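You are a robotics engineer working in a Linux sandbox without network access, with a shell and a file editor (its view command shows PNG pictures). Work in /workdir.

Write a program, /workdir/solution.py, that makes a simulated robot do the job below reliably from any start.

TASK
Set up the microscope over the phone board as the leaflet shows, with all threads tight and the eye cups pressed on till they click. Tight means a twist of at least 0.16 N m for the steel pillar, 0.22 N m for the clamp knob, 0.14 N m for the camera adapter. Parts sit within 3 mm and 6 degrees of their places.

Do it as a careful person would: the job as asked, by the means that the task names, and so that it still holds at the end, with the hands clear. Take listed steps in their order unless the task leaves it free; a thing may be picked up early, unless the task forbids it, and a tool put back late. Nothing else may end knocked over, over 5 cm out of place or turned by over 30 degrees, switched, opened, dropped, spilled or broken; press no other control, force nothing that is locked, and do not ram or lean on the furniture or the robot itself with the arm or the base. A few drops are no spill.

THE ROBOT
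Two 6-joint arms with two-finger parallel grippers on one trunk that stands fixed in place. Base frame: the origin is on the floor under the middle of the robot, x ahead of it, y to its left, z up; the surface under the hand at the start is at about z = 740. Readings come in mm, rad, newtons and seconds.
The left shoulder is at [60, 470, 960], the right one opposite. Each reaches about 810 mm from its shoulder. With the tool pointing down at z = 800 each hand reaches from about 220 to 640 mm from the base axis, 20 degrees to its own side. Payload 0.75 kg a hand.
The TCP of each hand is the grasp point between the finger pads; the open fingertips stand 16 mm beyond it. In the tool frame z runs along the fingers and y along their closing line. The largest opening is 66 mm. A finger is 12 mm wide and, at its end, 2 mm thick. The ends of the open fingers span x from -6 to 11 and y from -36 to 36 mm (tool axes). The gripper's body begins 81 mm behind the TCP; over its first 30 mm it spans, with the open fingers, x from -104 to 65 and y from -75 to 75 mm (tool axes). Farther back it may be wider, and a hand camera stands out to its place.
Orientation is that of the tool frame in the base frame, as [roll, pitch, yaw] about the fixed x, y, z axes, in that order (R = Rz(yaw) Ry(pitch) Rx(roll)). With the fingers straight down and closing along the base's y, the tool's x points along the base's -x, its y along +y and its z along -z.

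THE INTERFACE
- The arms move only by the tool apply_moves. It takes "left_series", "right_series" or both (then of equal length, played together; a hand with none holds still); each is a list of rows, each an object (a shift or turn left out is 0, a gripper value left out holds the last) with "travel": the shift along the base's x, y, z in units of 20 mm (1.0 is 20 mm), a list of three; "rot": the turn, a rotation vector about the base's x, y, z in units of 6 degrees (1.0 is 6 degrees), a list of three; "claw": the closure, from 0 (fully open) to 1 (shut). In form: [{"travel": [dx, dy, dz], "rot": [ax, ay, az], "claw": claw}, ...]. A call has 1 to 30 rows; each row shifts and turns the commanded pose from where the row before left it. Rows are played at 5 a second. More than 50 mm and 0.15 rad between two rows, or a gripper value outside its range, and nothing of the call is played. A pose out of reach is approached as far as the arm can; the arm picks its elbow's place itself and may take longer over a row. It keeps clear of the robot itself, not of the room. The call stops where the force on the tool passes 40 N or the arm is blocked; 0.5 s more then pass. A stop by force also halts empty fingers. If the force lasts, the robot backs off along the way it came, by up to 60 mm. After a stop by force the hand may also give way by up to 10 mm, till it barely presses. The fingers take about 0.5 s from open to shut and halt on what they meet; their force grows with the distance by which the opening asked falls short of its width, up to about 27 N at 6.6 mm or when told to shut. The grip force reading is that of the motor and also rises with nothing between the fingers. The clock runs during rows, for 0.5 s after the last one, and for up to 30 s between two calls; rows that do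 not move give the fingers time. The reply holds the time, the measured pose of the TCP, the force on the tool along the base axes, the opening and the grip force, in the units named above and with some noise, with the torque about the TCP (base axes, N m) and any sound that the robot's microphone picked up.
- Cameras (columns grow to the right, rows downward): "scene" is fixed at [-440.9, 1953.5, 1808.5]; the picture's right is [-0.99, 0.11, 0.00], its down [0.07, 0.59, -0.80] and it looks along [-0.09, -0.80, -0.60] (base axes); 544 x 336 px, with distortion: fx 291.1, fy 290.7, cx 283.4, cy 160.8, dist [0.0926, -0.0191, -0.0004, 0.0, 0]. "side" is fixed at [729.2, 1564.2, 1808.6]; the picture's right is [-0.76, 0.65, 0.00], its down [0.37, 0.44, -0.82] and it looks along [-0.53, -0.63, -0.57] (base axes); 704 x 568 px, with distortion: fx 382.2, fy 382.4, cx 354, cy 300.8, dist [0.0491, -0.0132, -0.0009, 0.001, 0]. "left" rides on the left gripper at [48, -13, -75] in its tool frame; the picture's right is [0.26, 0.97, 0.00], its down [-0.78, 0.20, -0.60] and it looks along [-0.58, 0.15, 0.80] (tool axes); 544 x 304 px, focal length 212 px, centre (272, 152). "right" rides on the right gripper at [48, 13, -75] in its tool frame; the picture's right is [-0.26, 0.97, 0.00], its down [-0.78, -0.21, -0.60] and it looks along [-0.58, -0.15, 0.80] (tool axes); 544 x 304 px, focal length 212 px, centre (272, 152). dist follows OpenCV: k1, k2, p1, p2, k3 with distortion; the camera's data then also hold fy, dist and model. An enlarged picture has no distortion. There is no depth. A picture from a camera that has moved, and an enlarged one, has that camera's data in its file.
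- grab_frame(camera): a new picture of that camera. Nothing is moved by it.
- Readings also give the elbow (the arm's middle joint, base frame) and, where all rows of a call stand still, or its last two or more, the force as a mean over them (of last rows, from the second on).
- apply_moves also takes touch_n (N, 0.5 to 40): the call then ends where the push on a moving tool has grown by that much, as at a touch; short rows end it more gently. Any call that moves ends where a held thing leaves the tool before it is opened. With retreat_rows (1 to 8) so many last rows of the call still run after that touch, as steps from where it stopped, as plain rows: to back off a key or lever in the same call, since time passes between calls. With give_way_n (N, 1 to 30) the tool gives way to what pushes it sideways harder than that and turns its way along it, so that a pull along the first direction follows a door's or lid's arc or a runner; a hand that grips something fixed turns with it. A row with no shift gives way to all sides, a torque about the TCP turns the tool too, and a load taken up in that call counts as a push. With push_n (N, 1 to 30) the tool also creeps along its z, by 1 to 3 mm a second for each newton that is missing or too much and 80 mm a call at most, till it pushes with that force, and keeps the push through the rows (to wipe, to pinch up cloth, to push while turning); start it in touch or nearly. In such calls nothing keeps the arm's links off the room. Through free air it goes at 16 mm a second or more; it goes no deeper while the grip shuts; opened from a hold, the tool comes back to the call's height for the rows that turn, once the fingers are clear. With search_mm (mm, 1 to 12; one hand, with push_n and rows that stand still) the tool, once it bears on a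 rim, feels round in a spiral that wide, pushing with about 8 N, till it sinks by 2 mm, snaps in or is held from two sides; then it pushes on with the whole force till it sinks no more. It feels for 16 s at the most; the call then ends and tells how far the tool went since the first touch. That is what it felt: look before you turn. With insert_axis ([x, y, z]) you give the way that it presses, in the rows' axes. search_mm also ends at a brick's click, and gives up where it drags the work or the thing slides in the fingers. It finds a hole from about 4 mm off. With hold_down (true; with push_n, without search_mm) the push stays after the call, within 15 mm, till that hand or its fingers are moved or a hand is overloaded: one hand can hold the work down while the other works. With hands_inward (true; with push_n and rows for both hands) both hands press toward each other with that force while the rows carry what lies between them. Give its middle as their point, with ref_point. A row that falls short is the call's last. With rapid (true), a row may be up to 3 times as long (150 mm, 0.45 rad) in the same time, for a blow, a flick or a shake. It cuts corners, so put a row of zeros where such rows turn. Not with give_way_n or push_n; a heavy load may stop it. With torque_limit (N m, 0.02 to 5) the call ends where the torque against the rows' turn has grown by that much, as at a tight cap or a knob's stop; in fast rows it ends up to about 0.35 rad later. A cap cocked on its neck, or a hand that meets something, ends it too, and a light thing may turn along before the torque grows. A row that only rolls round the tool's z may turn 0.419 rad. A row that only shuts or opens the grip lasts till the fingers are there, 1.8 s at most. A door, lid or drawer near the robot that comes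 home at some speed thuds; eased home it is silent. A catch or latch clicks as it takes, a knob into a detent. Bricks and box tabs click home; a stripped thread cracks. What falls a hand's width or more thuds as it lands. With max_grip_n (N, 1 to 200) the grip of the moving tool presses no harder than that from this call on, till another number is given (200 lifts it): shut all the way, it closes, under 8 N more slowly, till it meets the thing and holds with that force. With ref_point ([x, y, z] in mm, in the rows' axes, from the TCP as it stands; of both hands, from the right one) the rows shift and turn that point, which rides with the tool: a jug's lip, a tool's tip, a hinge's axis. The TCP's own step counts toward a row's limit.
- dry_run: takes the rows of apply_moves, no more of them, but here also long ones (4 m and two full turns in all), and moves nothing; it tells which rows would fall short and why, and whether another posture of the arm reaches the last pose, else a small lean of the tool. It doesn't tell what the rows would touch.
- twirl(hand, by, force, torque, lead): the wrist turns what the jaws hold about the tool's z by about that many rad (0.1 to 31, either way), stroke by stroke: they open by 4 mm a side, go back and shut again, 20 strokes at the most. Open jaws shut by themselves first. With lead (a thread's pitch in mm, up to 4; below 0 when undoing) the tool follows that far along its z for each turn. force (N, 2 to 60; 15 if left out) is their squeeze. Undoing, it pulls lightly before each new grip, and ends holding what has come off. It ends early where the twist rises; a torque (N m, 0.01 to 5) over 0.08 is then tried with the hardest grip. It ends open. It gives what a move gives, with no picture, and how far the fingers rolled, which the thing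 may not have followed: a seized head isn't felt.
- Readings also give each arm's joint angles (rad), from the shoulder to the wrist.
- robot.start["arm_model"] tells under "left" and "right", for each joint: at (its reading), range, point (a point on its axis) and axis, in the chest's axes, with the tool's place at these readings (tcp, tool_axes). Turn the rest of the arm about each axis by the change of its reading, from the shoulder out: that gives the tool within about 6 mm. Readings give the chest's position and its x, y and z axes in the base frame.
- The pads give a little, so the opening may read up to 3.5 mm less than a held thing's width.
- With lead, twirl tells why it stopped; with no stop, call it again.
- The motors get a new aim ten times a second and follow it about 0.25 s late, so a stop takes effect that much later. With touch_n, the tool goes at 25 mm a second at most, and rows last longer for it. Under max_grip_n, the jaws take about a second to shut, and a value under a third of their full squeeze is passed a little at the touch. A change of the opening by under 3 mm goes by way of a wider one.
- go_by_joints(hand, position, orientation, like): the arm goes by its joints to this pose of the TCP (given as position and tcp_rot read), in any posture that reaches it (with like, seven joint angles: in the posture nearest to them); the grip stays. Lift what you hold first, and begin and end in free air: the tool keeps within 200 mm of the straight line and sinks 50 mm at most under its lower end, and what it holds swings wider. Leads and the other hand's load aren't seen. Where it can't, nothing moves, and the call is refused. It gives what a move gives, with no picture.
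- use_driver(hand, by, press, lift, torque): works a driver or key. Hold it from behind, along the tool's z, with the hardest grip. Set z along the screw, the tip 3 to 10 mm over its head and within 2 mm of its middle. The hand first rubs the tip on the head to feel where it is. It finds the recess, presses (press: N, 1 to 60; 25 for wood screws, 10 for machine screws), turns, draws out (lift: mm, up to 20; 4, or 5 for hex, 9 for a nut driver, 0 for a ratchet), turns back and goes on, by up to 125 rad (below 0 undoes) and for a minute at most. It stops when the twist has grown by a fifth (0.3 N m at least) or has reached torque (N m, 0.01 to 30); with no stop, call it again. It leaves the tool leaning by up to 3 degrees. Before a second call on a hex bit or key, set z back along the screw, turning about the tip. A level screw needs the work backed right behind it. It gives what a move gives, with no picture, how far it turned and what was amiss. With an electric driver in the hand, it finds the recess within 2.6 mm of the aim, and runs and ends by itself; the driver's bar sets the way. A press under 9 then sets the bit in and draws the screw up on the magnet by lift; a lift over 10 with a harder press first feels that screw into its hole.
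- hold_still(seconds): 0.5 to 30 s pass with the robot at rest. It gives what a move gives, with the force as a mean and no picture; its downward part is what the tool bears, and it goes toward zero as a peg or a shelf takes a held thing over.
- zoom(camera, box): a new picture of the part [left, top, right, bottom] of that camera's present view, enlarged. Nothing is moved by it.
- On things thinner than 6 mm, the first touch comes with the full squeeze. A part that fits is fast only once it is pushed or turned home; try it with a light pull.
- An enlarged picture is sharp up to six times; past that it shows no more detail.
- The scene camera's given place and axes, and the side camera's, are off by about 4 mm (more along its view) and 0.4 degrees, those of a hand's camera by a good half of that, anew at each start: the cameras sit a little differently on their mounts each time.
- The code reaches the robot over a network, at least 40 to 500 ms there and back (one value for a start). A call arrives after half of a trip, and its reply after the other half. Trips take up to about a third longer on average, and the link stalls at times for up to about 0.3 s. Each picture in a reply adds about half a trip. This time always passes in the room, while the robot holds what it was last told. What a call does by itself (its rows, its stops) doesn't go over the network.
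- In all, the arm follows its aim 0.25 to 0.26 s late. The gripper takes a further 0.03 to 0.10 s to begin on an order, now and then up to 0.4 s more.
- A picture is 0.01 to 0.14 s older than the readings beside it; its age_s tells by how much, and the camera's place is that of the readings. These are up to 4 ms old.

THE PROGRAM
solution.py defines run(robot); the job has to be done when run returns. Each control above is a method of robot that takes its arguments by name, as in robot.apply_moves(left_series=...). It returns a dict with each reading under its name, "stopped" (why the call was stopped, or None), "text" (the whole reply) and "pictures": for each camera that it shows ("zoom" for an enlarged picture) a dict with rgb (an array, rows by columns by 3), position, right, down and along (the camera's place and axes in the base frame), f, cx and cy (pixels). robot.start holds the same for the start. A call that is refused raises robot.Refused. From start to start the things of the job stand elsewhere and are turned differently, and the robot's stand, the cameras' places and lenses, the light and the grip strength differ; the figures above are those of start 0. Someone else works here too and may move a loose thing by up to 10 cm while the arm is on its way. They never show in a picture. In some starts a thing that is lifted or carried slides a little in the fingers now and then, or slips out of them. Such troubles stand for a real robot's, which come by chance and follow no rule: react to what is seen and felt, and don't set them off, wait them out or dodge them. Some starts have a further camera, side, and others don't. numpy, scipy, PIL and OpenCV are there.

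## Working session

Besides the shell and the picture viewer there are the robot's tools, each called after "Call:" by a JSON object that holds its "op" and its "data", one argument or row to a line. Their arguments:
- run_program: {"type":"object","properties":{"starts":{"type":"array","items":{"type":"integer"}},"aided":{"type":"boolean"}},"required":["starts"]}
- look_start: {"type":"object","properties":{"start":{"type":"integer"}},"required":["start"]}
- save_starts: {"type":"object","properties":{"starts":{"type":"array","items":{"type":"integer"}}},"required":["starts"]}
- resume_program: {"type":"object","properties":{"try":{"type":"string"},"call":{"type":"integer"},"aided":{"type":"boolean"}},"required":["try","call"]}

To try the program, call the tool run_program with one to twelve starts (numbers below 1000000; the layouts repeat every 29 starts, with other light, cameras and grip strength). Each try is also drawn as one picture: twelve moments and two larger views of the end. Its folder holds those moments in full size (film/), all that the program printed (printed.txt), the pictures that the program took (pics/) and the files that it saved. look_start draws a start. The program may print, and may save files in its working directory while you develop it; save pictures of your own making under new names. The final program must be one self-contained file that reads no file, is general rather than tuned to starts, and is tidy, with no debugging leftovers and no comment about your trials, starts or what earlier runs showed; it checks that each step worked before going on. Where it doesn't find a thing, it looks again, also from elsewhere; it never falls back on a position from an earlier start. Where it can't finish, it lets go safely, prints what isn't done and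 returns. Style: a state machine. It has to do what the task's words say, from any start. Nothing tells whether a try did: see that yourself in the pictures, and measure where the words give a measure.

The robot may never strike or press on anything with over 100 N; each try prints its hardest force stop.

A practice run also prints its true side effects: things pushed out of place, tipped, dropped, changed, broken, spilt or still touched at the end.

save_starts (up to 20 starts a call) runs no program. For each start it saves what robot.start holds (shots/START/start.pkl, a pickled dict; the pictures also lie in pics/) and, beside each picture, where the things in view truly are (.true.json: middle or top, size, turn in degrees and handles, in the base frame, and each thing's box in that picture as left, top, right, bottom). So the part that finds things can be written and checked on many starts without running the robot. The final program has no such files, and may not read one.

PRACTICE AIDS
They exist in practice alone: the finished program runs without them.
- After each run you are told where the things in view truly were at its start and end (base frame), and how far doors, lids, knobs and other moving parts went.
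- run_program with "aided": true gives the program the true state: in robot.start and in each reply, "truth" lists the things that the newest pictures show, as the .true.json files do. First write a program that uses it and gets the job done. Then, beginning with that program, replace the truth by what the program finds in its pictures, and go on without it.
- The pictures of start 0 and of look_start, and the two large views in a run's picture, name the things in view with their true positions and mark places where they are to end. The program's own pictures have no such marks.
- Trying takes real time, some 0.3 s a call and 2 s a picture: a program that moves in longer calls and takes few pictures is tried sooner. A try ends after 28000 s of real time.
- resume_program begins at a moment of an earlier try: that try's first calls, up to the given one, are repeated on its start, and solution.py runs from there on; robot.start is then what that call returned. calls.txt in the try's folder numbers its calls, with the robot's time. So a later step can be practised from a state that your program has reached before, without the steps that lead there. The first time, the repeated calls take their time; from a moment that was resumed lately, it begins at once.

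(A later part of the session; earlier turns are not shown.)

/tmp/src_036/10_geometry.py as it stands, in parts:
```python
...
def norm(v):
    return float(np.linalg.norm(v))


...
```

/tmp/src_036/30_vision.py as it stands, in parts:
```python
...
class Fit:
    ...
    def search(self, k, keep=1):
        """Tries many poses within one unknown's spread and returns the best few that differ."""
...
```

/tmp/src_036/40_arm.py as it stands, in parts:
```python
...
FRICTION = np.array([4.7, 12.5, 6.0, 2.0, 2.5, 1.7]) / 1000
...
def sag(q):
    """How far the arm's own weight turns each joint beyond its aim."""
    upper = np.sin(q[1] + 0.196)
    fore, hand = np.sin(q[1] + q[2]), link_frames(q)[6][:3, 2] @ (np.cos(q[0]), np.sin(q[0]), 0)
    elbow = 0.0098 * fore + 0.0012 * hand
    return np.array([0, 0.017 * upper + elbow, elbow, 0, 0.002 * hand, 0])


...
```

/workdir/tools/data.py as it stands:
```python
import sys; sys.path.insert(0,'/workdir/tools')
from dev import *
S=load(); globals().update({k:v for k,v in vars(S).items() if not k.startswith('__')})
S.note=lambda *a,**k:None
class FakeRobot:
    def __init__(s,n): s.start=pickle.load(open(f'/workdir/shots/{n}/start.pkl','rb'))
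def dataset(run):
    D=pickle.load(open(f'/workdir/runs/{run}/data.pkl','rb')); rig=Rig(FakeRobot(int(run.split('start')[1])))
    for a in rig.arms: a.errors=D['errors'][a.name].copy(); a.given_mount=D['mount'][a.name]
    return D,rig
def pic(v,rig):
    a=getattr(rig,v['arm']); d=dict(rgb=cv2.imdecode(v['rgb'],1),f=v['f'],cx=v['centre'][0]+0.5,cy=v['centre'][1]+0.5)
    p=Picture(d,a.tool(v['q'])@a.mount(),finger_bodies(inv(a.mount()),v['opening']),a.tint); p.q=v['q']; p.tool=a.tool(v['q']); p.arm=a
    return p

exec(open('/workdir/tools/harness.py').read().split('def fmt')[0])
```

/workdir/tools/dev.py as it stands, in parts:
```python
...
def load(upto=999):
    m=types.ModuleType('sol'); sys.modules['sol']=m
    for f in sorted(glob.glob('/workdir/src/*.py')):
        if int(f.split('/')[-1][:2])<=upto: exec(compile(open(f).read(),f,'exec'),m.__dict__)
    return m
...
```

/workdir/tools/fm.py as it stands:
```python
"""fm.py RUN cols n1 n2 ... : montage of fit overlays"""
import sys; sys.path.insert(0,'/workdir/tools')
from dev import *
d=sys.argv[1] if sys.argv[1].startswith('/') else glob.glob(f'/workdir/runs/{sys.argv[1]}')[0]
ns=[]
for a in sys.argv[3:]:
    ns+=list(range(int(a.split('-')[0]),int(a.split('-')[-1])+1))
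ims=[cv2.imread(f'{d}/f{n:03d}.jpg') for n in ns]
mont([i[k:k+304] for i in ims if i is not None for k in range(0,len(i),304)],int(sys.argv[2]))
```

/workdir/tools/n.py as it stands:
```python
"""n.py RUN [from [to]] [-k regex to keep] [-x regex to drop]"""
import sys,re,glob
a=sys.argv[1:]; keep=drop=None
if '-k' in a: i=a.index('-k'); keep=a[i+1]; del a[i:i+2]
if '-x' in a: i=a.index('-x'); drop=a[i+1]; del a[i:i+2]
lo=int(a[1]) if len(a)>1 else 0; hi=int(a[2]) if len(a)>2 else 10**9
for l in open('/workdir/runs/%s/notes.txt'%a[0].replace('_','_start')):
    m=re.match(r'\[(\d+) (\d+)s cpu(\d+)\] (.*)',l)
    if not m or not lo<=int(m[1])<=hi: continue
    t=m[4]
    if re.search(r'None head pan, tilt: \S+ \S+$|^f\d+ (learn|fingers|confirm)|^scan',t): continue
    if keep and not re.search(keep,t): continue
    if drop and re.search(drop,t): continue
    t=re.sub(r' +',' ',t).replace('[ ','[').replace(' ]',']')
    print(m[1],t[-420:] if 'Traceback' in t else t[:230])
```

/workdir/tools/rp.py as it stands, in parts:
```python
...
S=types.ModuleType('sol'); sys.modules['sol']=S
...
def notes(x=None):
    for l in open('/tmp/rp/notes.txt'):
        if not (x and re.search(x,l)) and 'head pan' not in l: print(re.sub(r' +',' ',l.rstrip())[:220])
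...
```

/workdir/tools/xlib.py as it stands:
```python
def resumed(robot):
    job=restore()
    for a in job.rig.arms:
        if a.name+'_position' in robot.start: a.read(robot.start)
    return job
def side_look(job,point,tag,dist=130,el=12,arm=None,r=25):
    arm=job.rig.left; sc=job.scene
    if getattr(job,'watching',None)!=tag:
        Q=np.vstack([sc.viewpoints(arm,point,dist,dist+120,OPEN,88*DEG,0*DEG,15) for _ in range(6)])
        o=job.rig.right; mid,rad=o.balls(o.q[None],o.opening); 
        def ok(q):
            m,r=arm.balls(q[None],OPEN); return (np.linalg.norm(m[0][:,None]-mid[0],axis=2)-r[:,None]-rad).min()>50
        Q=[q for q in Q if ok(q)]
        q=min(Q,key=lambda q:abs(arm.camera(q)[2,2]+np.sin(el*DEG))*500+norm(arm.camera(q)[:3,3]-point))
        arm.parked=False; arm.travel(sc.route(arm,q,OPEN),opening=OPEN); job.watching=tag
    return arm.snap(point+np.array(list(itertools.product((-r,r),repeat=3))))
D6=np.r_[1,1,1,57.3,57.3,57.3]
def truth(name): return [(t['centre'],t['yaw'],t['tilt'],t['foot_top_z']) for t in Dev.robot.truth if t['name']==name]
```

```bash
cd /workdir && python3 tools/n.py 036_5 130 | cut -c1-230 | grep -v 'piece\|feed' | head -40; echo; python3 tools/n.py 036_13 560 -x 'piece|feed|close' | cut -c1-230 | head -70
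```

```text
135 close 24.90 26 22.40
136 lifted lag [-0.39 -4.34 -0.46 -2.2 -0.46 9.81] [3.9 7.1 -3.5]
137 f057 hand phone board 1 0 0.89 [0.16 1.23 1.13 -0.05 1.25 -0.61] open 24.90
137 STATE hover phone board
137 sights [46.06 25.65 48.55 49.04 9.26 0. 57.57 0. 48.21]
140 f058 hand phone board 1 0 0.88 [0.09 0.39 -0.2 0.18 0.39 0.06] open 24.90
140 f059 stand stage mat 0.87 0.85 of 81 arm [-0.05 0.13 0.13 -0.18 0.11 -0.08] play [-0.08 -0.52 0.02 0.03 -0.04 0.13] swivel []
140 TROUBLE hover the phone board sits badly in the hand
140 STATE recover phone board
144 f060 stand base 0.87 0.86 of 198 arm [0.17 0.06 0.13 0.02 -0.08 0.01] play [0.01 0.02 0. 0. -0.01 0.17] swivel []
144 f061 stand base 0.87 0.86 of 198 arm [0.18 0.04 0.11 0.02 -0.08 0.] play [-0. -0. 0. 0. -0.01 0.] swivel []
144 TROUBLE recover there is nowhere to put the phone board down
144 STATE recover phone board
147 f062 stand base 0.87 0.86 of 198 arm [0.23 0.07 -0.19 0.03 -0.09 -0.] play [0.15 0.07 -0.02 0. -0.01 0.01] swivel []
147 f063 stand base 0.87 0.85 of 198 arm [0.21 0.06 -0.19 0.03 -0.09 0.] play [0. -0. -0.02 0.01 -0.01 0.] swivel []
147 TROUBLE recover there is nowhere to put the phone board down
147 STATE recover phone board
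150 f064 stand base 0.86 0.86 of 180 arm [0.37 -0.08 -0. -0.01 -0.17 -0.01] play [0.12 -0.27 -0.02 -0. -0.02 -0.03] swivel []
150 f065 stand base 0.86 0.86 of 178 arm [0.34 -0.03 0.01 -0.02 -0.17 0.] play [-0. 0.01 -0.01 -0. -0.02 -0.] swivel []
150 TROUBLE recover there is nowhere to put the phone board down
150 STATE recover phone board
153 f066 stand base 0.88 0.87 of 173 arm [0.46 0.01 -0.16 0.01 -0.16 -0.] play [-0.13 -0.07 -0.02 0. -0.02 -0.01] swivel []
153 f067 stand base 0.88 0.87 of 173 arm [0.48 0.02 -0.16 0.01 -0.16 -0.] play [-0. -0. -0.02 0. -0.02 -0.] swivel []
153 TROUBLE recover there is nowhere to put the phone board down
153 STATE recover phone board
156 f068 stand base 0.90 0.89 of 228 arm [0.27 0.01 -0.02 -0.04 -0.12 0.] play [-0.19 0.77 -0. -0.01 -0.01 -0.07] swivel []
156 f069 stand base 0.90 0.89 of 227 arm [0.29 -0.07 0.01 -0.03 -0.11 -0.] play [0.01 -0. -0. -0. -0.01 0.] swivel []
156 TROUBLE recover there is nowhere to put the phone board down
156 STATE recover phone board
159 f070 stand base 0.91 0.91 of 222 arm [0.27 -0.06 -0.1 -0.02 -0.08 -0.] play [0.24 -0.1 -0.01 -0. -0.01 0.02] swivel []
159 f071 stand base 0.91 0.91 of 222 arm [0.24 -0.05 -0.1 -0.01 -0.08 -0.] play [0. -0. -0.01 -0. -0.01 -0.] swivel []
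159 TROUBLE recover there is nowhere to put the phone board down
159 STATE recover phone board
162 f072 stand base 0.86 0.86 of 174 arm [0.44 0.03 -0.07 0.05 -0.18 -0.01] play [-0.21 -0.61 -0.02 0.01 -0.03 0.11] swivel []
162 f073 stand base 0.87 0.87 of 176 arm [0.46 0.13 -0.07 0.03 -0.18 0.01] play [0. 0.02 -0.02 0. -0.02 -0.] swivel []
162 TROUBLE recover there is nowhere to put the phone board down
162 STATE give_up phone board
162 TROUBLE give_up there is nowhere to put the phone board down
162 STATE finish phone board

563 f124 table focus arm 0.80 [-1.26 -1.26 -2.71 -0.2 0.23 -0.23]
569 lifted lag [-0.35 -10.3 7.98 -11.43 -6.11 8.99] [1.5 4.6 -5.7]
570 f125 hand focus arm 1 0 0.80 [0.69 0.17 -0.14 0.04 -0.95 0.45] open 32.00
570 STATE hover focus arm
570 sights [0. 0. 0. 0. 0. 15.55 0. 21.44 0.]
573 f126 hand focus arm 1 0 0.73 [0.03 0.12 0.05 0.02 -0.14 0.15] open 32.00
573 f127 stand steel pillar 0.46 0.45 of 20 arm [-0.4 0.66 -0.07 0.02 0.01 0.09] play [-0.01 0.02 -0. -0.01 -0.01 0.] swivel []
573 f128 stand steel pillar 0.46 0.45 of 20 arm [-0.4 0.66 -0.07 0.02 0.01 0.09] play [-0.01 0.02 -0. -0.01 -0.01 0.] swivel []
573 TROUBLE hover the steel pillar is not where it was
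573 STATE recover focus arm
576 f129 stand base 0.81 0.79 of 81 arm [0.03 -0.01 0.05 -0.02 -0.02 -0.] play [-0.29 0.28 0. -0. -0. -0.18] swivel []
576 f130 stand base 0.81 0.79 of 81 arm [0.07 -0.02 0.04 -0.02 -0.03 -0.] play [-0.01 0.02 0. -0. -0. -0.01] swivel []
576 STATE hover focus arm
576 sights [0. 0. 0. 0. 0. 15.84 0. 21.43 0.]
579 f131 hand focus arm 1 0 0.71 [-0.2 0. -0.16 0.01 -0.08 -0.15] open 32.00
579 f132 stand steel pillar 0.35 0.34 of 17 arm [-0.34 0.4 -0.1 0.02 0.02 0.06] play [-0.01 0.01 -0.01 -0. -0.01 0.] swivel []
579 f133 stand steel pillar 0.35 0.34 of 17 arm [-0.34 0.4 -0.1 0.02 0.02 0.06] play [-0.01 0.01 -0.01 -0. -0.01 0.] swivel []
579 TROUBLE hover the steel pillar is not where it was
579 STATE recover focus arm
582 f134 stand base 0.81 0.83 of 57 arm [-0.19 -0.55 0.12 -0.15 0.04 0.01] play [-0.35 -0.55 0.01 -0.02 0. 0.12] swivel []
582 f135 stand base 0.81 0.83 of 56 arm [-0.13 -0.48 0.1 -0.14 0.04 0.01] play [-0. -0.01 0.01 -0.02 0. 0.01] swivel []
582 STATE hover focus arm
582 sights [0 0 0 0 0 0 0 0 0]
585 f136 hand focus arm 1 0 0.78 [0.11 -0.22 -0.07 -0.01 -0.05 -0.23] open 32.00
585 STATE put focus arm
587 STATE release focus arm
590 f137 table focus arm 0.75 [0.13 -0.29 0.29 -0.04 -0. -0.34]
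590 STATE plan focus arm
590 plan focus arm right tilt 42 hold 7 total 7.28 pick 0.07 put 6.84 stop 0 [595.19 -64.31 878.3]
590 STATE take focus arm
593 f138 table focus arm 0.73 [0.24 0.26 0.08 0.14 0.05 -0.05]
600 lifted lag [-0. -2.37 -0.99 0.51 2. -12.78] [5.2 0. -5.6]
601 f139 hand focus arm 1 0 0.72 [0.01 0.2 -0.46 0.19 -0.13 0.6] open 31.70
601 STATE hover focus arm
601 sights [0. 0. 0.3 0. 0. 15.09 0. 21.7 0.]
604 f140 hand focus arm 1 0 0.68 [0. 0.11 -0.02 0.07 -0.05 -0.01] open 31.70
604 f141 stand steel pillar 0.40 0.39 of 19 arm [-0.17 0.71 0.19 0.05 -0. 0.07] play [-0. 0.02 0.01 -0.01 -0. 0.] swivel []
604 f142 stand steel pillar 0.40 0.39 of 19 arm [-0.17 0.71 0.19 0.05 -0. 0.07] play [-0. 0.02 0.01 -0.01 -0. 0.] swivel []
604 TROUBLE hover the steel pillar is not where it was
604 STATE recover focus arm
607 f143 stand base 0.74 0.75 of 52 arm [0.04 -0.58 0.04 -0.16 -0. -0.01] play [0.22 -0.12 -0. -0.02 -0. -0.11] swivel []
607 f144 stand base 0.74 0.75 of 52 arm [0.02 -0.55 0.04 -0.16 -0. -0.] play [0.01 0. -0. -0.02 -0. -0.] swivel []
607 STATE hover focus arm
607 sights [0. 0. 0.3 0. 0. 15.09 0. 21.7 0.]
610 f145 hand focus arm 1 0 0.70 [0.13 -0.07 -0.02 -0.04 -0.18 -0.12] open 31.70
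610 f146 stand steel pillar 0.34 0.33 of 19 arm [-0.19 0.76 0.19 0.05 -0. 0.07] play [-0. 0.02 0.01 -0.01 -0. -0.] swivel []
610 f147 stand steel pillar 0.34 0.33 of 19 arm [-0.19 0.76 0.19 0.05 -0. 0.07] play [-0. 0.02 0.01 -0.01 -0. -0.] swivel []
610 TROUBLE hover the steel pillar is not where it was
610 STATE recover focus arm
613 f148 stand base 0.78 0.75 of 55 arm [0.04 -0.51 -0.08 -0.17 -0.02 0.01] play [-0.18 -0.16 -0.01 -0.02 -0. 0.18] swivel []
613 f149 stand base 0.78 0.75 of 55 arm [0.05 -0.51 -0.07 -0.16 -0.02 0.01] play [-0.01 -0.01 -0.01 -0.02 -0. 0.01] swivel []
613 STATE hover focus arm
613 sights [0 0 0 0 0 0 0 0 0]
616 f150 hand focus arm 1 0 0.75 [0.14 -0.05 0.07 -0.04 -0.3 -0.07] open 31.60
616 STATE put focus arm
618 STATE release focus arm
621 f151 table focus arm 0.77 [0.27 0.85 0.32 0.04 0.06 -0.23]
621 STATE plan focus arm
621 plan focus arm right tilt 42 hold 7 total 13.26 pick 0.07 put 12.83 stop 0 [595.23 -64.53 878.3]
621 STATE take focus arm
624 f152 table focus arm 0.74 [-0.03 -0.37 -0.03 0.01 0.07 -0.17]
631 lifted lag [0.28 -4.07 1.96 -5.12 -2.29 -0.24] [1.5 0.4 -6.2]
632 f153 hand focus arm 1 0 0.74 [0.01 0.06 0.07 0.16 -1. 0.02] open 32.00
632 STATE hover focus arm
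632 sights [0. 0. 0. 0. 0. 15.3 0. 22.13 0.]
635 f154 hand focus arm 1 0 0.73 [0.88 0.25 0.26 0.1 -1.87 0.21] open 32.00
635 f155 stand steel pillar 0.48 0.47 of 20 arm [-0.29 0.62 -0. 0.03 0.01 0.07] play [-0.01 0.02 -0. -0.01 -0.01 0.] swivel []
637 STATE put focus arm
642 try 0 [0. 0.] [-0.5 0.35 39.4]
651 f156 hand focus arm 1 0 0.78 [2.2 -0.07 0.47 -0.03 -3.57 0.01] open 31.70
```

```bash
cd /workdir && python3 tools/n.py 036_13 635 -x 'piece|close' | cut -c1-200 | head -40; python3 tools/n.py 036_13 540 564 -k 'plan ' | cut -c1-200; python3 tools/fm.py 036_start13 3 125 126 127 132 141 155
```

```text
635 f154 hand focus arm 1 0 0.73 [0.88 0.25 0.26 0.1 -1.87 0.21] open 32.00
635 f155 stand steel pillar 0.48 0.47 of 20 arm [-0.29 0.62 -0. 0.03 0.01 0.07] play [-0.01 0.02 -0. -0.01 -0.01 0.] swivel []
637 STATE put focus arm
642 try 0 [0. 0.] [-0.5 0.35 39.4]
643  feed 0.00 [-0.67 -0.3 39.17] [-0.21 -0.03 0.01] [1.1 0.1 -2.1] 32.00
644  feed 3.50 [-2.86 0.34 31.96] [-0.36 0.76 0.11] [-1.7 0.3 -1.8] 31.80
645  feed 3.50 [-0.23 0.38 29.24] [0.04 -0.73 -0.05] [-0.8 0.9 13.] 31.70
646  feed 3.50 [0.28 0.08 29.23] [0.39 -1.16 -0.09] [-1.8 -0.2 13.9] 31.70
647  feed 7.00 [0.36 -0.03 29.18] [0.41 -1.02 -0.17] [-5.8 -3. 14.8] 31.70
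648  feed 10.50 [0.21 -0.1 29.03] [0.51 -0.81 -0.23] [-2.6 0.6 18.2] 31.70
651 f156 hand focus arm 1 0 0.78 [2.2 -0.07 0.47 -0.03 -3.57 0.01] open 31.70
656 try 1 [-0. 0.] [-0.49 -0.22 42.3]
657  feed 0.00 [1.47 -0.42 39.61] [0.16 -0.55 0.05] [3. 4. 3.] 31.70
658  feed 3.50 [0.61 -1. 39.36] [0.15 -0.48 -0.18] [-2.5 -2.7 2.9] 32.00
659  feed 7.00 [0.21 -1.21 39.26] [0.15 -0.48 -0.19] [4.3 4.5 10.2] 31.80
662 f157 hand focus arm 1 0 0.76 [1.4 -0.02 0.39 0.19 -2.41 -0.25] open 31.80
662 TROUBLE put the right arm cannot go straight on
662 STATE recover focus arm
662 TROUBLE recover the right arm cannot go straight on
662 STATE recover focus arm
662 TROUBLE recover the right arm cannot go straight on
662 STATE recover focus arm
662 TROUBLE recover the right arm cannot go straight on
662 STATE give_up focus arm
662 TROUBLE give_up the right arm cannot go straight on
662 STATE finish focus arm
558 STATE plan focus arm
558 plan focus arm right tilt 42 hold 7 total 1.41 pick 0.17 put 0.88 stop 0 [595.92 -63.96 878.3]
```

View /tmp/m.png

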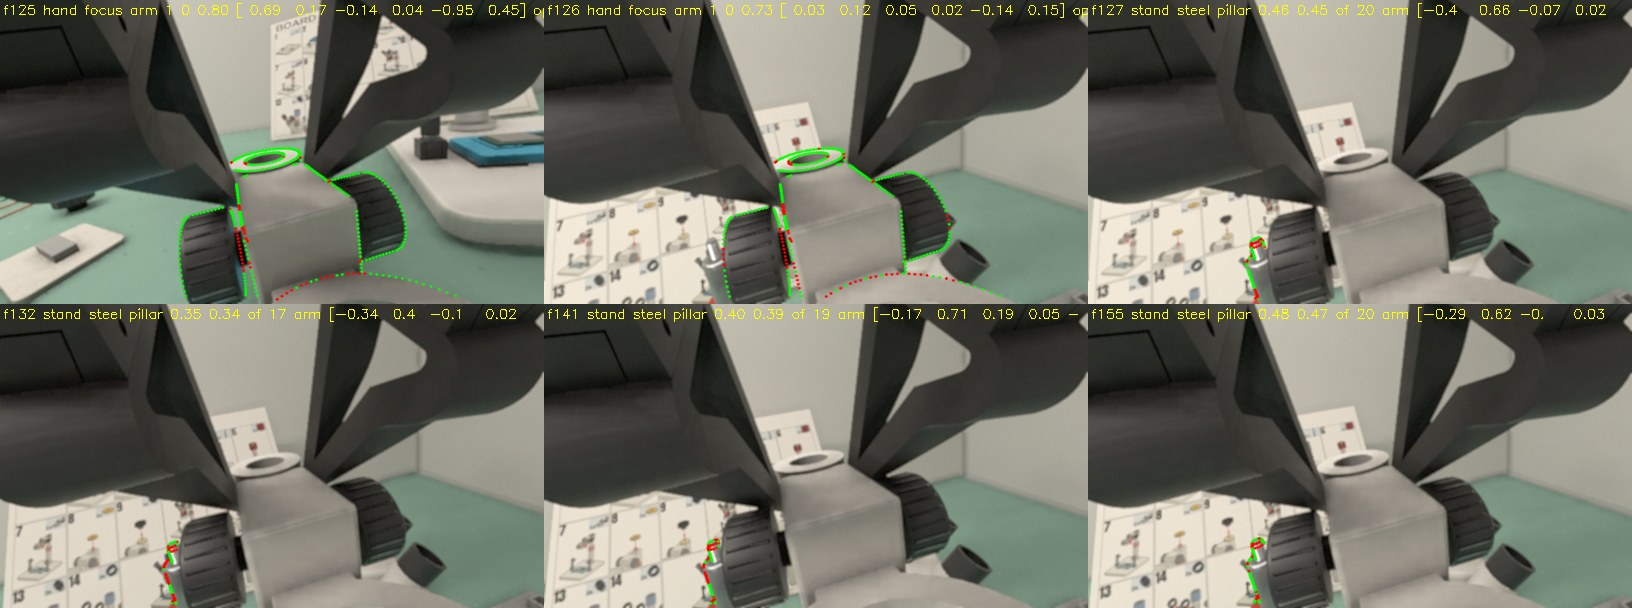

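```bash
cd /workdir && cat > tools/legs.py <<'E'
"""legs.py RUNGLOB [name regex]: one line per carry"""
import sys,glob,re
pat=sys.argv[2] if len(sys.argv)>2 else '.'
for f in sorted(glob.glob('/workdir/runs/%s/notes.txt'%sys.argv[1])):
    out=[];cur=None
    for l in open(f):
        m=re.match(r'\[(\d+) (\d+)s cpu\d+\] (?:f\d+ )?(.*)',l)
        if not m: continue
        n,t,x=int(m[1]),int(m[2]),re.sub(r' +',' ',m[3].strip())
        if x.startswith('plan '):
            g=re.match(r'plan (.*) (right|left) tilt (-?\d+) hold (\d+) total (\S+) pick (\S+) put (\S+) stop (\d+)',x)
            cur=dict(n=n,name=g[1],txt='%s %s%s/%s(%.0f,%.0f)%s'%(g[1].split()[-1],g[2][0],g[3],g[4],float(g[6]),float(g[7]),'' if g[8]=='0' else ' stop'),tries=0,feeds=0,s='',sw=[],tr=[]); out.append(cur)
        elif cur is None: continue
        elif x.startswith('try '): cur['tries']+=1
        elif x.startswith('feed'): cur['feeds']+=1
        elif x.startswith('sights'): cur['s']='sight %.0f'%max(map(float,re.findall(r'[\d.]+',x)))
        elif x.startswith('hand '):
            v=[float(a) for a in re.search(r'\[(.*?)\]',x)[1].split()]; cur['sw'].append('%.0f'%max(map(abs,v[3:])))
        elif x.startswith('TROUBLE'): cur['tr'].append(x[8:48])
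    print(f.split('/')[-2])
    for c in out:
        if re.search(pat,c['name']): print('  ',c['n'],c['txt'],c['s'],'tries',c['tries'],'feeds',c['feeds'],'swing',','.join(c['sw'][:9]),'|'.join(c['tr'][:2]))
E
python3 tools/legs.py '03[46]*' 'focus' | grep -v '^0' | cut -c1-200; python3 tools/legs.py '036*' | awk '{for(i=1;i<=NF;i++) if($i=="tries" && $(i+1)>1) print}; /^036/' | cut -c1-200
```

```text
   522 arm l0/23(0,0) stop sight 0 tries 0 feeds 0 swing 2,0 
   545 arm r22/20(0,0) sight 0 tries 0 feeds 0 swing 1,0,0,1 hover the steel pillar is not where it w|hover the steel pillar is not where it w
   578 arm r22/5(0,0) sight 31 tries 1 feeds 9 swing 0,0 
   437 arm l0/30(0,0) stop sight 0 tries 0 feeds 0 swing 12,6,6,6,6,6,39,65,79 
   457 arm r32/21(0,1) sight 0 tries 0 feeds 0 swing 4,0,0,0 hover the steel pillar is not where it w|hover the steel pillar is not where it w
   491 arm r32/21(0,7) sight 0 tries 0 feeds 0 swing 3,0,0,8 hover the steel pillar is not where it w|hover the steel pillar is not where it w
   524 arm r32/21(0,13) sight 0 tries 0 feeds 0 swing 2,0,1,11,20,34,34,64,4 hover the steel pillar is not where it w|hover the steel pillar is not where it w
   564 arm r32/21(0,19) sight 3 tries 0 feeds 0 swing 5,0 hover the steel pillar is not where it w
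   520 arm l0/23(0,0) stop  tries 0 feeds 0 swing  take the focus arm is not where it was
   539 arm l0/36(0,0) stop sight 0 tries 0 feeds 0 swing 4,3 
   560 arm r22/20(0,0) sight 21 tries 1 feeds 9 swing 1,4 
   751 arm l0/10(0,0) stop sight 0 tries 0 feeds 0 swing 0,0 
   769 arm r32/6(0,0) sight 31 tries 2 feeds 14 swing 4,6,2 
   571 arm l0/10(0,0) stop sight 0 tries 0 feeds 0 swing 0,0 
   593 arm r42/7(0,1) sight 23 tries 1 feeds 7 swing 1,0 
   538 arm l0/3(0,0) stop sight 0 tries 0 feeds 0 swing 0,0 
   558 arm r42/7(0,1) sight 0 tries 0 feeds 0 swing 1,0,0,0 hover the steel pillar is not where it w|hover the steel pillar is not where it w
   590 arm r42/7(0,7) sight 0 tries 0 feeds 0 swing 1,0,0,0 hover the steel pillar is not where it w|hover the steel pillar is not where it w
   621 arm r42/7(0,13) sight 22 tries 2 feeds 9 swing 1,2,4,2 put the right arm cannot go straight on|recover the right arm cannot go straight
   441 arm l0/10(0,0) stop sight 0 tries 0 feeds 0 swing 0,0 
   459 arm r42/7(0,0) sight 20 tries 1 feeds 8 swing 0,0 
   582 arm l12/11(0,0) stop sight 0 tries 0 feeds 0 swing 1,0 
   603 arm r42/7(0,1) sight 23 tries 1 feeds 8 swing 0,0 
036_start0
   102 mat r12/4(3,3) sight 120 tries 3 feeds 0 swing 0,0,0,0,0,0,0 
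   285 lamp l60/71(3,3) stop sight 137 tries 2 feeds 11 swing 1,2,1 
036_start10
   176 board l-25/1(3,8) sight 0 tries 24 feeds 0 swing 1,0,0,0,1,1,1,1,0 put the phone board does not go in|put the phone board does not go in
   416 board l32/14(2,8) sight 65 tries 3 feeds 0 swing 0,0,0,0,0,0,0 
   522 lamp r70/30(3,3) sight 65 tries 2 feeds 7 swing 1,2,1 
   769 arm r32/6(0,0) sight 31 tries 2 feeds 14 swing 4,6,2 
036_start12
   171 board r12/4(3,4) sight 63 tries 3 feeds 0 swing 4,0,0,0,0,0,0 
   1241 cup r0/3(1,0) sight 69 tries 2 feeds 8 swing 0,0,1 
036_start13
   163 board r12/4(3,4) sight 64 tries 2 feeds 0 swing 1,1,1,0,0 
   197 lamp r70/26(3,3) stop sight 86 tries 2 feeds 8 swing 4,2,3 
   621 arm r42/7(0,13) sight 22 tries 2 feeds 9 swing 1,2,4,2 put the right arm cannot go straight on|recover the right arm cannot go straight
036_start16
   983 cup r0/3(1,0) sight 72 tries 3 feeds 11 swing 0,0,0,2 
   1032 cup r12/4(1,0) sight 72 tries 2 feeds 6 swing 0,0,0 
036_start2
   165 board r12/4(2,4) sight 61 tries 3 feeds 0 swing 0,0,0,0,0,0,0 
   274 lamp r60/71(2,1) sight 93 tries 2 feeds 10 swing 0,2,5,1 
   317 pillar r45/2(0,4) sight 32 tries 2 feeds 6 swing 0,0,0 
   1278 cup r0/3(1,0) sight 72 tries 2 feeds 12 swing 0,0,2 
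036_start3
   142 mat r12/4(3,3) sight 123 tries 2 feeds 0 swing 1,0,0,0,0 
   193 board r12/4(3,4) sight 62 tries 2 feeds 0 swing 0,0,0,0,0 
   274 lamp r50/70(3,3) stop sight 113 tries 3 feeds 14 swing 2,25,8,28,1,2,15,1,11 
   355 lamp r-58/48(3,2) sight 100 tries 3 feeds 13 swing 0,1,1,1 plan no way was found to bring the steel|plan no way was found to bring the steel
036_start5
```

```bash
cd /workdir && f(){ python3 tools/n.py $1 $2 $3 -k 'feed|try|hand |stand ' | cut -c1-150; echo; }; f 036_10 780 810; f 036_12 605 625; f 036_16 470 490; f 036_2 615 635; f 034_14 590 610
```

```text
783 f225 hand focus arm 1 0 0.85 [2.45 0.04 0.83 0.25 -3.67 0.01] open 31.80
786 f226 hand focus arm 1 0 0.79 [3.14 -0.07 0.67 -0.08 -6. -0.09] open 31.80
786 f227 stand steel pillar 0.48 0.61 of 24 arm [0.99 -1.05 -0. -0.02 -0.04 -0.18] play [0.03 -0.03 0. 0.03 0.02 -0.] swivel []
791 try 0 [0. 0.] [-0.55 0.19 38.3]
792  feed 0.00 [-1.45 -0.4 35.09] [-0.19 0.23 0.22] [7.1 6.6 -2.4] 31.80
793  feed 0.00 [-1.87 -0.12 30.29] [-0.2 0.23 0.36] [-1.2 -2.5 -7.8] 31.80
794  feed 0.00 [-0.34 0.31 29.84] [0.6 -0.69 0.13] [2.4 2.8 4.2] 31.80
795  feed 3.50 [0.45 0.41 29.57] [0.46 -1.02 -0.01] [-3.6 -2.1 15.5] 31.80
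796  feed 7.00 [0.31 0.2 29.28] [0.32 -0.76 0.11] [-4.2 -1.7 16.6] 31.80
797  feed 10.50 [0.26 0.11 28.87] [0.53 -0.89 0.21] [-5.7 -3.3 17.4] 31.80
800 f228 hand focus arm 1 0 0.81 [1.33 -0.08 0.27 -0.05 -2.36 -0.11] open 31.80
803 try 1 [-0. 0.] [-0.13 -0.16 39.4]
804  feed 0.00 [0.03 -0.74 32.48] [-0.3 0.1 0.13] [2.2 2.1 -4.2] 31.80
805  feed 0.00 [0.03 0.01 21.63] [0.16 -0.38 -0.1] [-0.9 0. 0.4] 31.80
806  feed 0.00 [0.66 0.26 18.08] [0.56 -0.94 0.54] [1. 1.2 4.7] 31.80
807  feed 0.00 [0.25 0.13 12.48] [0.47 -0.59 -0.07] [-7. -5.9 3.] 31.80
808  feed 0.00 [0.16 0.16 9.81] [0.16 -0.4 0.01] [-2.5 -1.9 4.3] 31.80
809  feed 0.00 [-0.13 -0.28 1.21] [0.01 -0.22 0.07] [0.7 1.1 -1.5] 31.80
810  feed 0.00 [-0.28 -0.51 1.21] [-0.1 -0.1 0.02] [-4.4 -5.1 -4.1] 31.80

608 f129 hand focus arm 1 0 0.77 [0.1 0.37 -0.05 0.66 -0.12 0.78] open 31.90
611 f130 hand focus arm 1 0 0.78 [-0.4 0.12 -0.2 -0.15 0.1 -0.01] open 31.90
611 f131 stand steel pillar 0.50 0.52 of 23 arm [-0.36 0.14 -0.3 -0. 0.03 0.04] play [-0.01 0. -0.02 -0. -0.01 0.] swivel []
616 try 0 [0. 0.] [-0.42 0.68 41.14]
617  feed 0.00 [-0.57 -0.05 36.5] [-0.05 0.39 0.19] [5.1 4. -1.] 31.90
618  feed 0.00 [-0.36 -0.25 33.97] [0.11 0.14 0.05] [3.3 3. -1.5] 31.90
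619  feed 0.00 [-0.22 -0.17 18.66] [-0.16 0.21 0.08] [-0.1 0.4 -2.7] 31.90
620  feed 0.00 [-0.16 0.21 2.46] [0.02 0.22 -0.03] [1.2 0.9 0.] 31.90
621  feed 0.00 [-0.07 0.03 2.06] [0.01 0.15 0.08] [0.9 1.5 -1.1] 31.90
622  feed 3.50 [-0. -0.19 0.72] [0.12 -0.15 -0.16] [2.2 2.5 7.1] 31.90
623  feed 3.50 [0.04 -0.01 0.66] [0.17 -0.21 0.04] [3.1 3.3 7.] 31.90

471 f099 hand focus arm 1 0 0.77 [-0.82 0.08 -0.06 0.12 -0.28 0.32] open 31.90
474 f100 hand focus arm 1 0 0.79 [-0.22 0.03 -0.13 -0.09 -0.09 -0.02] open 31.90
474 f101 stand steel pillar 0.54 0.54 of 18 arm [-0.24 -1.01 -0.63 -0.07 0.03 -0.05] play [-0.01 -0.03 -0.03 0.02 -0.01 -0.] swivel []
479 try 0 [0. 0.] [-0.05 -0.52 39.41]
480  feed 0.00 [-0.49 -0.59 37.49] [0.07 0.22 -0.24] [3.7 3.7 -1.6] 31.90
481  feed 0.00 [-0.06 -0.29 35.] [-0.1 0.09 0.07] [0.6 1.2 -0.8] 31.90
482  feed 0.00 [-0.19 -0.54 33.49] [-0. 0.11 0.03] [-0.6 -0.6 -1.8] 31.90
483  feed 0.00 [-0.24 0.13 17.55] [0.17 -0.05 -0.04] [0.9 -1.1 -0.6] 31.90
484  feed 0.00 [0.2 0.26 3.71] [0.32 -0. -0.18] [1. 0.3 -0.3] 31.90
485  feed 0.00 [-0.18 0.15 1.57] [0.13 0.05 -0.14] [-1. -0.2 0.6] 31.90
486  feed 0.00 [0.16 0.08 1.48] [0.1 -0.02 -0.08] [-1.1 1.3 4.5] 31.90
487  feed 3.50 [0.13 -0.06 1.5] [-0.14 -0.14 0.08] [-0.1 0.4 8.6] 31.90
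490 f102 stand focus arm 0.78 0.76 of 111 arm [0.3 -0.58 1.14 -0.02 -0.07 -0.06] play [-0.46 -0.07 -0.39 0.16 -0.61 -0.37] swivel [-0.37]

615 f132 hand focus arm 1 0 0.77 [0.34 -0.01 0.1 0.19 -0.34 0.22] open 32.10
618 f133 hand focus arm 1 0 0.77 [-0.16 0.03 -0.17 -0.19 -0.12 0.09] open 32.10
618 f134 stand steel pillar 0.53 0.55 of 21 arm [-0.38 0.13 -0.24 0.02 0.03 0.03] play [-0.01 0. -0.01 0.01 -0. 0.] swivel []
623 try 0 [0. 0.] [-0.91 0.17 39.77]
624  feed 0.00 [-0.76 -0.15 37.23] [-0.14 0.1 0.16] [0.8 1.8 -2.9] 32.10
625  feed 0.00 [-0.05 -0.43 35.59] [-0.1 -0.07 -0.02] [0.2 -0.6 -2.] 32.10
626  feed 0.00 [-0.38 -0.08 33.12] [-0.23 0.11 0.1] [-3.3 -3.3 -3.6] 32.10
627  feed 0.00 [0.2 -0.02 18.45] [-0.1 0.1 -0.07] [-0.5 -0.9 -2.7] 32.10
628  feed 0.00 [-0.44 -0.48 3.38] [-0.27 0.05 -0.01] [-1.3 -2.3 -1.9] 32.10
629  feed 0.00 [-0.05 0.04 2.09] [-0.01 -0.02 -0.08] [1.1 -0.5 -0.2] 32.10
630  feed 0.00 [-0.03 0.08 0.98] [-0.01 -0.01 0.04] [-0.6 -1.5 -0.5] 32.10
631  feed 3.50 [0.19 0.03 0.88] [-0.01 -0.01 0.04] [2.3 0.9 4.2] 32.10
634 f135 stand focus arm 0.79 0.76 of 126 arm [0.04 -1.3 -0.02 -0.07 -0.01 -0.12] play [0.09 1.11 0.96 0.19 -0.63 -0.52] swivel [-0.52]

591 f154 hand focus arm 1 0 0.76 [-0.18 0.01 -0.13 0.06 0.14 -0.09] open 34.60
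591 f155 stand steel pillar 0.45 0.52 of 35 arm [0.12 0.16 -0.44 -0.04 0. 0.01] play [0.01 0.01 -0.03 -0.02 0. 0.] swivel []
596 try 0 [0. 0.] [0.33 0.47 39.93]
597  feed 0.00 [-0.06 -0.01 35.6] [-0.02 -0.15 0.14] [4.5 4.4 -0.2] 34.80
598  feed 0.00 [0.08 0.03 35.29] [0.06 -0.21 -0.06] [4.5 2.7 -1.4] 34.80
599  feed 3.50 [-0.09 0.06 32.44] [0.11 0.07 -0.18] [4.5 1.3 0.6] 34.80
600  feed 3.50 [0.19 -0.08 16.09] [0.07 0.03 -0.13] [4. 2.4 3.3] 34.50
601  feed 3.50 [0.76 0.24 9.08] [0.52 -0.31 -0.08] [1.1 -0.3 8.3] 34.50
602  feed 3.50 [0.43 0.07 7.37] [0.4 -0.28 -0.19] [0.1 -0.8 10.] 34.50
603  feed 3.50 [0.07 0.01 6.87] [0.28 -0.2 -0.2] [1.1 0.6 9.5] 34.50
604  feed 7.00 [-0.15 -0.4 0.6] [0.1 -0.08 -0.02] [2.7 1.3 9.3] 34.90
605  feed 3.50 [-0.12 -0.13 0.52] [0.1 0.05 -0.01] [2.8 2.3 7.] 34.90
608 f156 stand focus arm 0.72 0.66 of 137 arm [0.77 0.24 0.35 -0.06 -0.01 0.02] play [-0.13 0.06 -0.3 0.53 -0.1 -0.16] swivel [-0.16]
```

```bash
cd /workdir && cat tools/calls.py | head -30; python3 tools/calls.py 036_start0 189 199 right | cut -c1-200;  python3 tools/calls.py 036_start0 216 227 right | cut -c1-200; python3 tools/calls.py 036_start3 233 242 right | cut -c1-200; python3 tools/n.py 036_13 0 400 -k 'TROUBLE|plan spot' | cut -c1-150
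```

```text
"""calls.py RUN first last [arm]: readings of the logged calls"""
import sys; sys.path.insert(0,'/workdir/tools')
from data import *
def calls(run):
    out=[]
    with open(f'/workdir/runs/{run}/calls.pkl','rb') as f:
        while True:
            try: out.append(pickle.load(f))
            except EOFError: return out
if __name__=='__main__':
    C=calls(sys.argv[1]); import re
    first=int(re.match(r'\[(\d+)',open(f'/workdir/runs/{sys.argv[1]}/notes.txt').readline()).group(1))
    arm=sys.argv[4]
    for k,(n,kw,r) in enumerate(C):
        k+=first
        if int(sys.argv[2])<=k<=int(sys.argv[3]):
            if isinstance(r,str): print(k,n,r[:100]); continue
            if arm+'_position' in r:
                print(k,n[:5],len(kw.get(arm+'_series',[])),'%.1f'%r['time_s'],np.array(r[arm+'_position']),(np.array(r[arm+'_joint angles'])[[0,1,3,4,5,6]]*1000).astype(int),np.array(r[arm+'_wrist_force']),np.array(r[arm+'_moment']),r[arm+'_grip_width'],r[arm+'_grip_force'],r['stopped'] or '')
            else: print(k,n,[(p.get('age_s'),np.array(p['position'])) for p in r['pictures'].values()])
189 go_by 0 348.2 [ 278.8 -274.6  794.5] [  386   209  2557  1381   527 -1691] [0.6 0.8 0.8] [ 0.04  0.07 -0.01] 21.6 0.1 
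190 zoom [(0.031, array([ 234.8, -336. ,  842.3]))]
191 apply 4 350.1 [ 279.2 -263.6  777.9] [  433   284  2545  1548   497 -1843] [-1.3 -2.1  1.5] [ 0.06  0.05 -0.02] 21.6 0.0 
192 apply 4 351.5 [ 280.9 -254.1  765.5] [  466   347  2524  1670   490 -1948] [-2.  -1.7  2.4] [-0.06 -0.01 -0.07] 21.6 0.0 
193 apply 1 352.3 [ 282.8 -252.5  768.3] [  466   339  2524  1677   492 -1960] [-0.5  0.2 -1.7] [-0.04  0.02  0.  ] 21.6 0.1 
194 apply 5 353.9 [ 282.9 -253.   762.6] [  468   361  2520  1714   489 -1990] [-11.4 -15.4  26. ] [-0.55  0.17 -0.11] 20.2 0.1 
195 apply 1 354.8 [ 282.9 -252.9  762.7] [  466   363  2520  1716   494 -1993] [-11.5 -16.7  27.8] [-0.66  0.09 -0.28] 20.8 0.0 
196 apply 1 355.6 [ 282.7 -253.   762.7] [  466   363  2520  1714   496 -1993] [-11.3 -17.2  27. ] [-0.57  0.08 -0.21] 20.9 0.1 
197 apply 1 356.5 [ 282.8 -253.   762.7] [  466   363  2520  1714   496 -1993] [-13.1 -20.1  32.1] [-0.61  0.07 -0.16] 20.8 0.1 
198 apply 1 357.2 [ 281.4 -252.   763. ] [  466   363  2520  1705   501 -1988] [-5.1 -3.1  8.9] [-0.22  0.02 -0.08] 23.3 0.2 stopped in row 1 (right hand): the force on the tool passed its limit at 40
199 apply 1 358.6 [ 283.4 -252.   763.1] [  466   365  2520  1726   499 -2005] [-1.7 -2.2  3.8] [-0.02 -0.02  0.03] 21.6 0.0 
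216 zoom [(0.028, array([ 306.2, -279.1,  874.8]))]
217 apply 4 394.9 [ 274.7 -264.5  774.7] [ 520  257 2517 1285  386 1583] [-2.8 -0.7  2.1] [-0.06 -0.04 -0.01] 21.8 0.0 
218 apply 4 396.3 [ 276.9 -257.1  761.5] [ 543  319 2496 1410  365 1482] [-1.8 -1.8  2. ] [0.05 0.06 0.01] 21.8 0.1 
219 apply 1 397.2 [ 279.2 -254.7  764.9] [ 543  309 2496 1428  368 1457] [ 0.9  1.4 -2.7] [-0.05 -0.01 -0.05] 21.8 0.0 
220 apply 1 398.2 [ 275.5 -256.7  760.7] [ 541  325 2501 1442  370 1436] [-0.7  1.   0.8] [-0.02 -0.09  0.  ] 21.8 0.1 
221 apply 1 399.1 [ 277.7 -255.6  763.9] [ 539  314 2498 1431  372 1456] [-1.  -0.2 -2.1] [-0.02 -0.02  0.01] 21.8 0.0 
222 apply 5 400.7 [ 277.4 -255.   758.7] [ 545  335 2498 1492  368 1398] [-10.  -13.2  22.3] [-0.38 -0.06 -0.21] 21.5 0.1 
223 apply 1 401.5 [ 277.4 -255.   758.7] [ 543  335 2498 1494  368 1396] [ -9.7 -12.6  21.8] [-0.38 -0.09 -0.23] 21.4 0.0 
224 apply 1 402.4 [ 277.5 -255.1  758.6] [ 543  335 2498 1494  368 1395] [-12.5 -16.2  28.9] [-0.49 -0.08 -0.2 ] 21.3 0.1 
225 apply 1 403.2 [ 277.6 -255.1  758.6] [ 543  335 2498 1494  368 1395] [-12.9 -17.5  29.6] [-0.5  -0.13 -0.19] 21.1 0.1 
226 apply 1 404.3 [ 276.7 -254.3  758.9] [ 543  335 2498 1484  374 1408] [-3.1 -0.9  7.6] [-0.11 -0.05 -0.09] 23.1 0.1 stopped in row 1 (right hand): the force on the tool passed its limit at 46 N (th
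227 apply 1 405.7 [ 276.6 -254.3  758.9] [ 543  335 2498 1491  374 1396] [-4.  -3.2  4.9] [-0.08 -0.02 -0.03] 21.8 0.0 
233 zoom [(0.023, array([ 342.6, -398.1,  871.4]))]
234 apply 4 392.5 [ 307.3 -364.1  774. ] [  10  290 2545 1227  581 1274] [-2.  0.  2.] [0.02 0.02 0.04] 21.8 0.2 
235 apply 4 393.9 [ 309.5 -356.7  760.5] [  44  351 2536 1337  555 1192] [-2.8 -1.8  1.9] [0.05 0.04 0.01] 21.8 0.1 
236 apply 1 394.7 [ 311.5 -355.8  763.2] [  49  340 2534 1337  553 1190] [-1.6 -0.8 -2.6] [ 0.03 -0.03  0.02] 21.8 0.1 
237 apply 5 396.3 [ 310.3 -354.4  758.8] [  52  360 2536 1374  552 1164] [-7.4 -8.3 19.1] [-0.12  0.08  0.01] 20.9 0.1 
238 apply 1 397.3 [ 310.4 -354.5  758.7] [  49  361 2536 1379  553 1154] [-11.  -11.9  25.4] [-0.23  0.01 -0.15] 20.8 0.0 
239 apply 1 398.1 [ 310.4 -354.5  758.6] [  49  363 2536 1379  553 1155] [-12.5 -12.4  26.8] [-0.25  0.01 -0.01] 20.7 0.1 
240 apply 1 398.9 [ 310.5 -354.5  758.6] [  49  363 2536 1379  553 1155] [-14.5 -14.1  32.4] [-0.31  0.   -0.04] 20.3 0.1 
241 apply 1 400.0 [ 309.8 -354.   759.1] [  49  361 2538 1377  559 1155] [-1.8 -2.6  9.5] [-0.15 -0.01 -0.07] 22.6 0.1 stopped in row 1 (right hand): the force on the tool passed its limit at 40 N (th
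242 apply 1 401.3 [ 310.3 -354.1  758.8] [  51  361 2536 1377  553 1162] [-5.7 -5.  12.6] [-0.05  0.05 -0.02] 21.0 0.1 
197 plan spot lamp right tilt 70 hold 26 total 15.37 pick 2.87 put 3.27 stop 78 [506.04 -128.95 758.7]
238 STATE plan spot lamp
238 plan spot lamp right tilt 50 hold 129 total 1.24 pick 0.40 put 0.32 stop 0 [506.18 3.31 758.7]
268 STATE plan spot lamp
268 plan spot lamp right tilt 60 hold 67 total 7.19 pick 4.97 put 1.48 stop 0 [506.1 -128.91 758.7]
279 TROUBLE take the right arm was stopped: stopped in row 1 (right hand): the force on the tool passed its limit at 47 N (the readings are from after
295 STATE plan spot lamp
295 STATE plan spot lamp
295 plan spot lamp right tilt -58 hold 44 total 6.78 pick 3.74 put 1.76 stop 0 [506.1 -128.91 758.7]
326 STATE plan spot lamp
```

```bash
cd /workdir && cat > /tmp/fr.py <<'E'
from rp import *
def moves(run):
    out=[]
    with open(f'/workdir/runs/{run}/moves.pkl','rb') as f:
        while True:
            try: out.append(pickle.load(f))
            except EOFError: return out
import matplotlib; 
E
tools/py /tmp/fr.py 2>&1 | tail -1; cat > tools/fric.py <<'E'
from rp import *
def moves(run):
    out=[]
    with open(f'{run}/moves.pkl','rb') as f:
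        while True:
            try: out.append(pickle.load(f))
            except EOFError: return out
rows=[]
for run in sorted(glob.glob('/workdir/runs/036*')):
    prev={}
    for m in moves(run):
        p=prev.get(m['arm']); prev[m['arm']]=m
        if m['way'] is None or m['push'] is not None or p is None: continue
        free=m['state'] in('find_base','calibrate','survey','hover','take','release','check','seek') and np.linalg.norm(m['load'][0])<1
        if not free: continue
        rows.append(dict(run=run.split('start')[1],arm=m['arm'],q=m['q'],goal=m['goal'],way=m['way'],lag=m['aim']-m['q'],moved=m['q']-p['q'],rows=m['rows'],trim=m['trim'],state=m['state']))
pickle.dump(rows,open('/tmp/fric.pkl','wb')); print(len(rows))
Q=np.array([r['q'] for r in rows]); W=np.array([r['way'] for r in rows]); L=np.array([r['lag'] for r in rows]); M=np.array([r['moved'] for r in rows]); SG=np.array([S.sag(q) for q in Q])
key=np.array([r['run']+r['arm'][0] for r in rows]); N=np.array([r['rows'] for r in rows])
R=(L+SG)*1000
for j in range(6):
    ok=(W[:,j]!=0)&(np.sign(M[:,j])==W[:,j])&(abs(M[:,j])>0.002)&(abs(R[:,j])<30)
    print('joint',j,ok.sum(),'nominal',S.FRICTION[j]*1000,' '.join('%s:%.1f/%.1f'%(k,(np.median(R[ok&(key==k)&(W[:,j]>0),j])-np.median(R[ok&(key==k)&(W[:,j]<0),j]))/2,(np.median(R[ok&(key==k)&(W[:,j]>0),j])+np.median(R[ok&(key==k)&(W[:,j]<0),j]))/2) for k in sorted(set(key))))
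    for name,x in (('sag1',SG[:,1]*1000),('sag2',SG[:,2]*1000),('rows',N),('moved',abs(M[:,j])*1000)):
        e=np.quantile(x[ok],np.linspace(0,1,7)); t=[]
        for a,b in zip(e,e[1:]):
            s=ok&(x>=a)&(x<=b); up,dn=np.median(R[s&(W[:,j]>0),j]),np.median(R[s&(W[:,j]<0),j]); t.append('%.0f: %.1f/%.1f'%((a+b)/2,(up-dn)/2,(up+dn)/2))
        if j<3 or name in('moved',): print('     ',name,'  '.join(t))
E
tools/py tools/fric.py
```

```text
ModuleNotFoundError: No module named 'matplotlib'
1615
joint 0 748 nominal 4.7 0l:5.1/-0.6 0r:5.5/0.5 10l:4.7/0.5 10r:4.1/0.1 12l:6.0/0.8 12r:5.0/-0.1 13l:5.0/0.2 13r:5.0/0.2 16l:5.2/0.1 16r:4.2/0.8 2l:5.3/0.1 2r:6.5/0.1 3l:4.8/0.5 3r:6.0/0.2 5l:5.0/0.6 5r:4.4/0.4
      sag1 5: 5.5/1.0  14: 5.2/0.2  18: 4.9/0.2  21: 5.2/0.0  23: 5.0/-0.1  25: 4.7/0.0
      sag2 5: 5.4/0.3  8: 5.1/0.1  9: 4.8/0.0  9: 5.1/0.4  10: 5.7/0.6  10: 4.7/0.0
      rows 2: 4.8/0.2  4: 5.3/0.2  6: 5.4/0.0  12: 5.4/0.5  20: 5.3/0.4  44: 5.0/0.3
      moved 7: 5.3/0.0  23: 5.0/0.0  60: 5.0/0.2  222: 5.2/0.3  498: 5.2/0.4  1233: 4.8/0.1
joint 1 996 nominal 12.5 0l:12.8/1.6 0r:11.4/1.0 10l:11.8/-0.5 10r:13.1/0.2 12l:12.0/1.7 12r:13.1/0.5 13l:12.9/-0.1 13r:12.7/1.3 16l:11.7/2.1 16r:12.9/0.5 2l:12.7/1.0 2r:13.5/0.3 3l:10.8/0.1 3r:12.6/0.3 5l:12.3/2.3 5r:13.5/1.3
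      sag1 6: 8.1/-0.0  15: 11.5/-0.3  19: 12.4/0.1  21: 13.8/-0.3  23: 14.9/-0.3  25: 16.5/-1.3
      sag2 4: 10.6/0.3  7: 12.4/0.1  8: 14.4/0.1  9: 13.7/0.9  10: 11.5/1.3  10: 13.1/0.7
      rows 2: 11.6/1.7  4: 13.1/0.3  6: 13.6/-0.2  10: 13.4/-0.7  16: 11.3/2.5  42: 10.9/2.1
      moved 15: 11.8/1.9  40: 14.2/-1.2  64: 12.6/0.1  106: 13.4/0.0  263: 12.5/0.3  893: 11.2/2.9
joint 2 847 nominal 6.0 0l:8.9/-3.9 0r:8.0/-0.2 10l:6.4/0.3 10r:6.7/-0.7 12l:7.1/-0.7 12r:8.4/-1.5 13l:9.4/1.2 13r:8.9/-1.2 16l:7.9/-0.4 16r:8.6/-0.9 2l:8.3/1.7 2r:6.5/0.3 3l:6.6/1.9 3r:8.8/-0.8 5l:12.3/-2.5 5r:7.7/-1.3
      sag1 8: 8.5/0.5  16: 7.6/-0.9  19: 7.7/-0.9  22: 7.3/-0.2  24: 7.9/-1.6  25: 8.0/-0.3
      sag2 5: 6.7/-0.6  8: 7.4/-0.2  9: 9.0/-1.0  9: 7.4/0.1  10: 8.9/0.0  10: 7.3/-1.8
      rows 2: 6.9/-1.0  4: 7.6/-1.1  6: 7.9/-0.1  10: 8.1/-0.1  18: 8.3/-1.3  44: 8.2/-1.2
      moved 5: 6.8/-0.1  19: 6.5/-0.5  57: 8.4/-0.6  164: 8.1/-0.8  383: 9.0/-1.2  1158: 9.5/-1.9
joint 3 639 nominal 2.0 0l:4.2/0.4 0r:5.4/0.6 10l:2.2/-1.5 10r:4.5/-2.2 12l:2.4/-0.3 12r:3.8/-0.7 13l:6.4/1.9 13r:3.8/-0.7 16l:5.8/0.5 16r:4.6/-1.0 2l:4.8/-1.0 2r:4.7/0.3 3l:5.2/4.4 3r:3.5/-0.6 5l:5.8/3.4 5r:4.1/1.7
      moved 8: 4.5/0.4  27: 3.0/-0.1  91: 2.2/-1.8  257: 3.8/-0.5  612: 3.7/-0.8  1917: 6.8/0.5
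joint 4 887 nominal 2.5 0l:2.1/2.4 0r:2.3/-0.2 10l:1.6/0.1 10r:2.3/0.2 12l:1.4/1.1 12r:1.4/-0.0 13l:0.2/-0.4 13r:1.4/1.0 16l:1.3/2.0 16r:2.0/-0.1 2l:2.6/-1.4 2r:1.4/-0.1 3l:1.8/-1.5 3r:2.9/0.5 5l:2.9/0.9 5r:0.1/-0.9
      moved 9: 2.9/-0.1  30: 1.8/0.8  55: 1.7/0.2  122: 1.1/-0.2  308: 1.7/0.5  871: 2.2/-0.1
joint 5 591 nominal 1.7 0l:4.2/1.4 0r:6.8/-0.8 10l:4.4/-0.5 10r:5.3/1.2 12l:7.4/0.7 12r:4.1/-1.0 13l:5.2/-0.0 13r:4.7/0.8 16l:9.3/-0.4 16r:4.9/1.7 2l:6.5/0.5 2r:5.1/-0.2 3l:5.7/-1.4 3r:5.6/0.7 5l:9.8/-1.3 5r:6.8/-0.8
      moved 13: 5.4/-0.0  67: 4.8/-0.5  346: 4.6/0.8  887: 6.5/-0.5  1657: 6.4/-0.4  3621: 6.5/0.1
```

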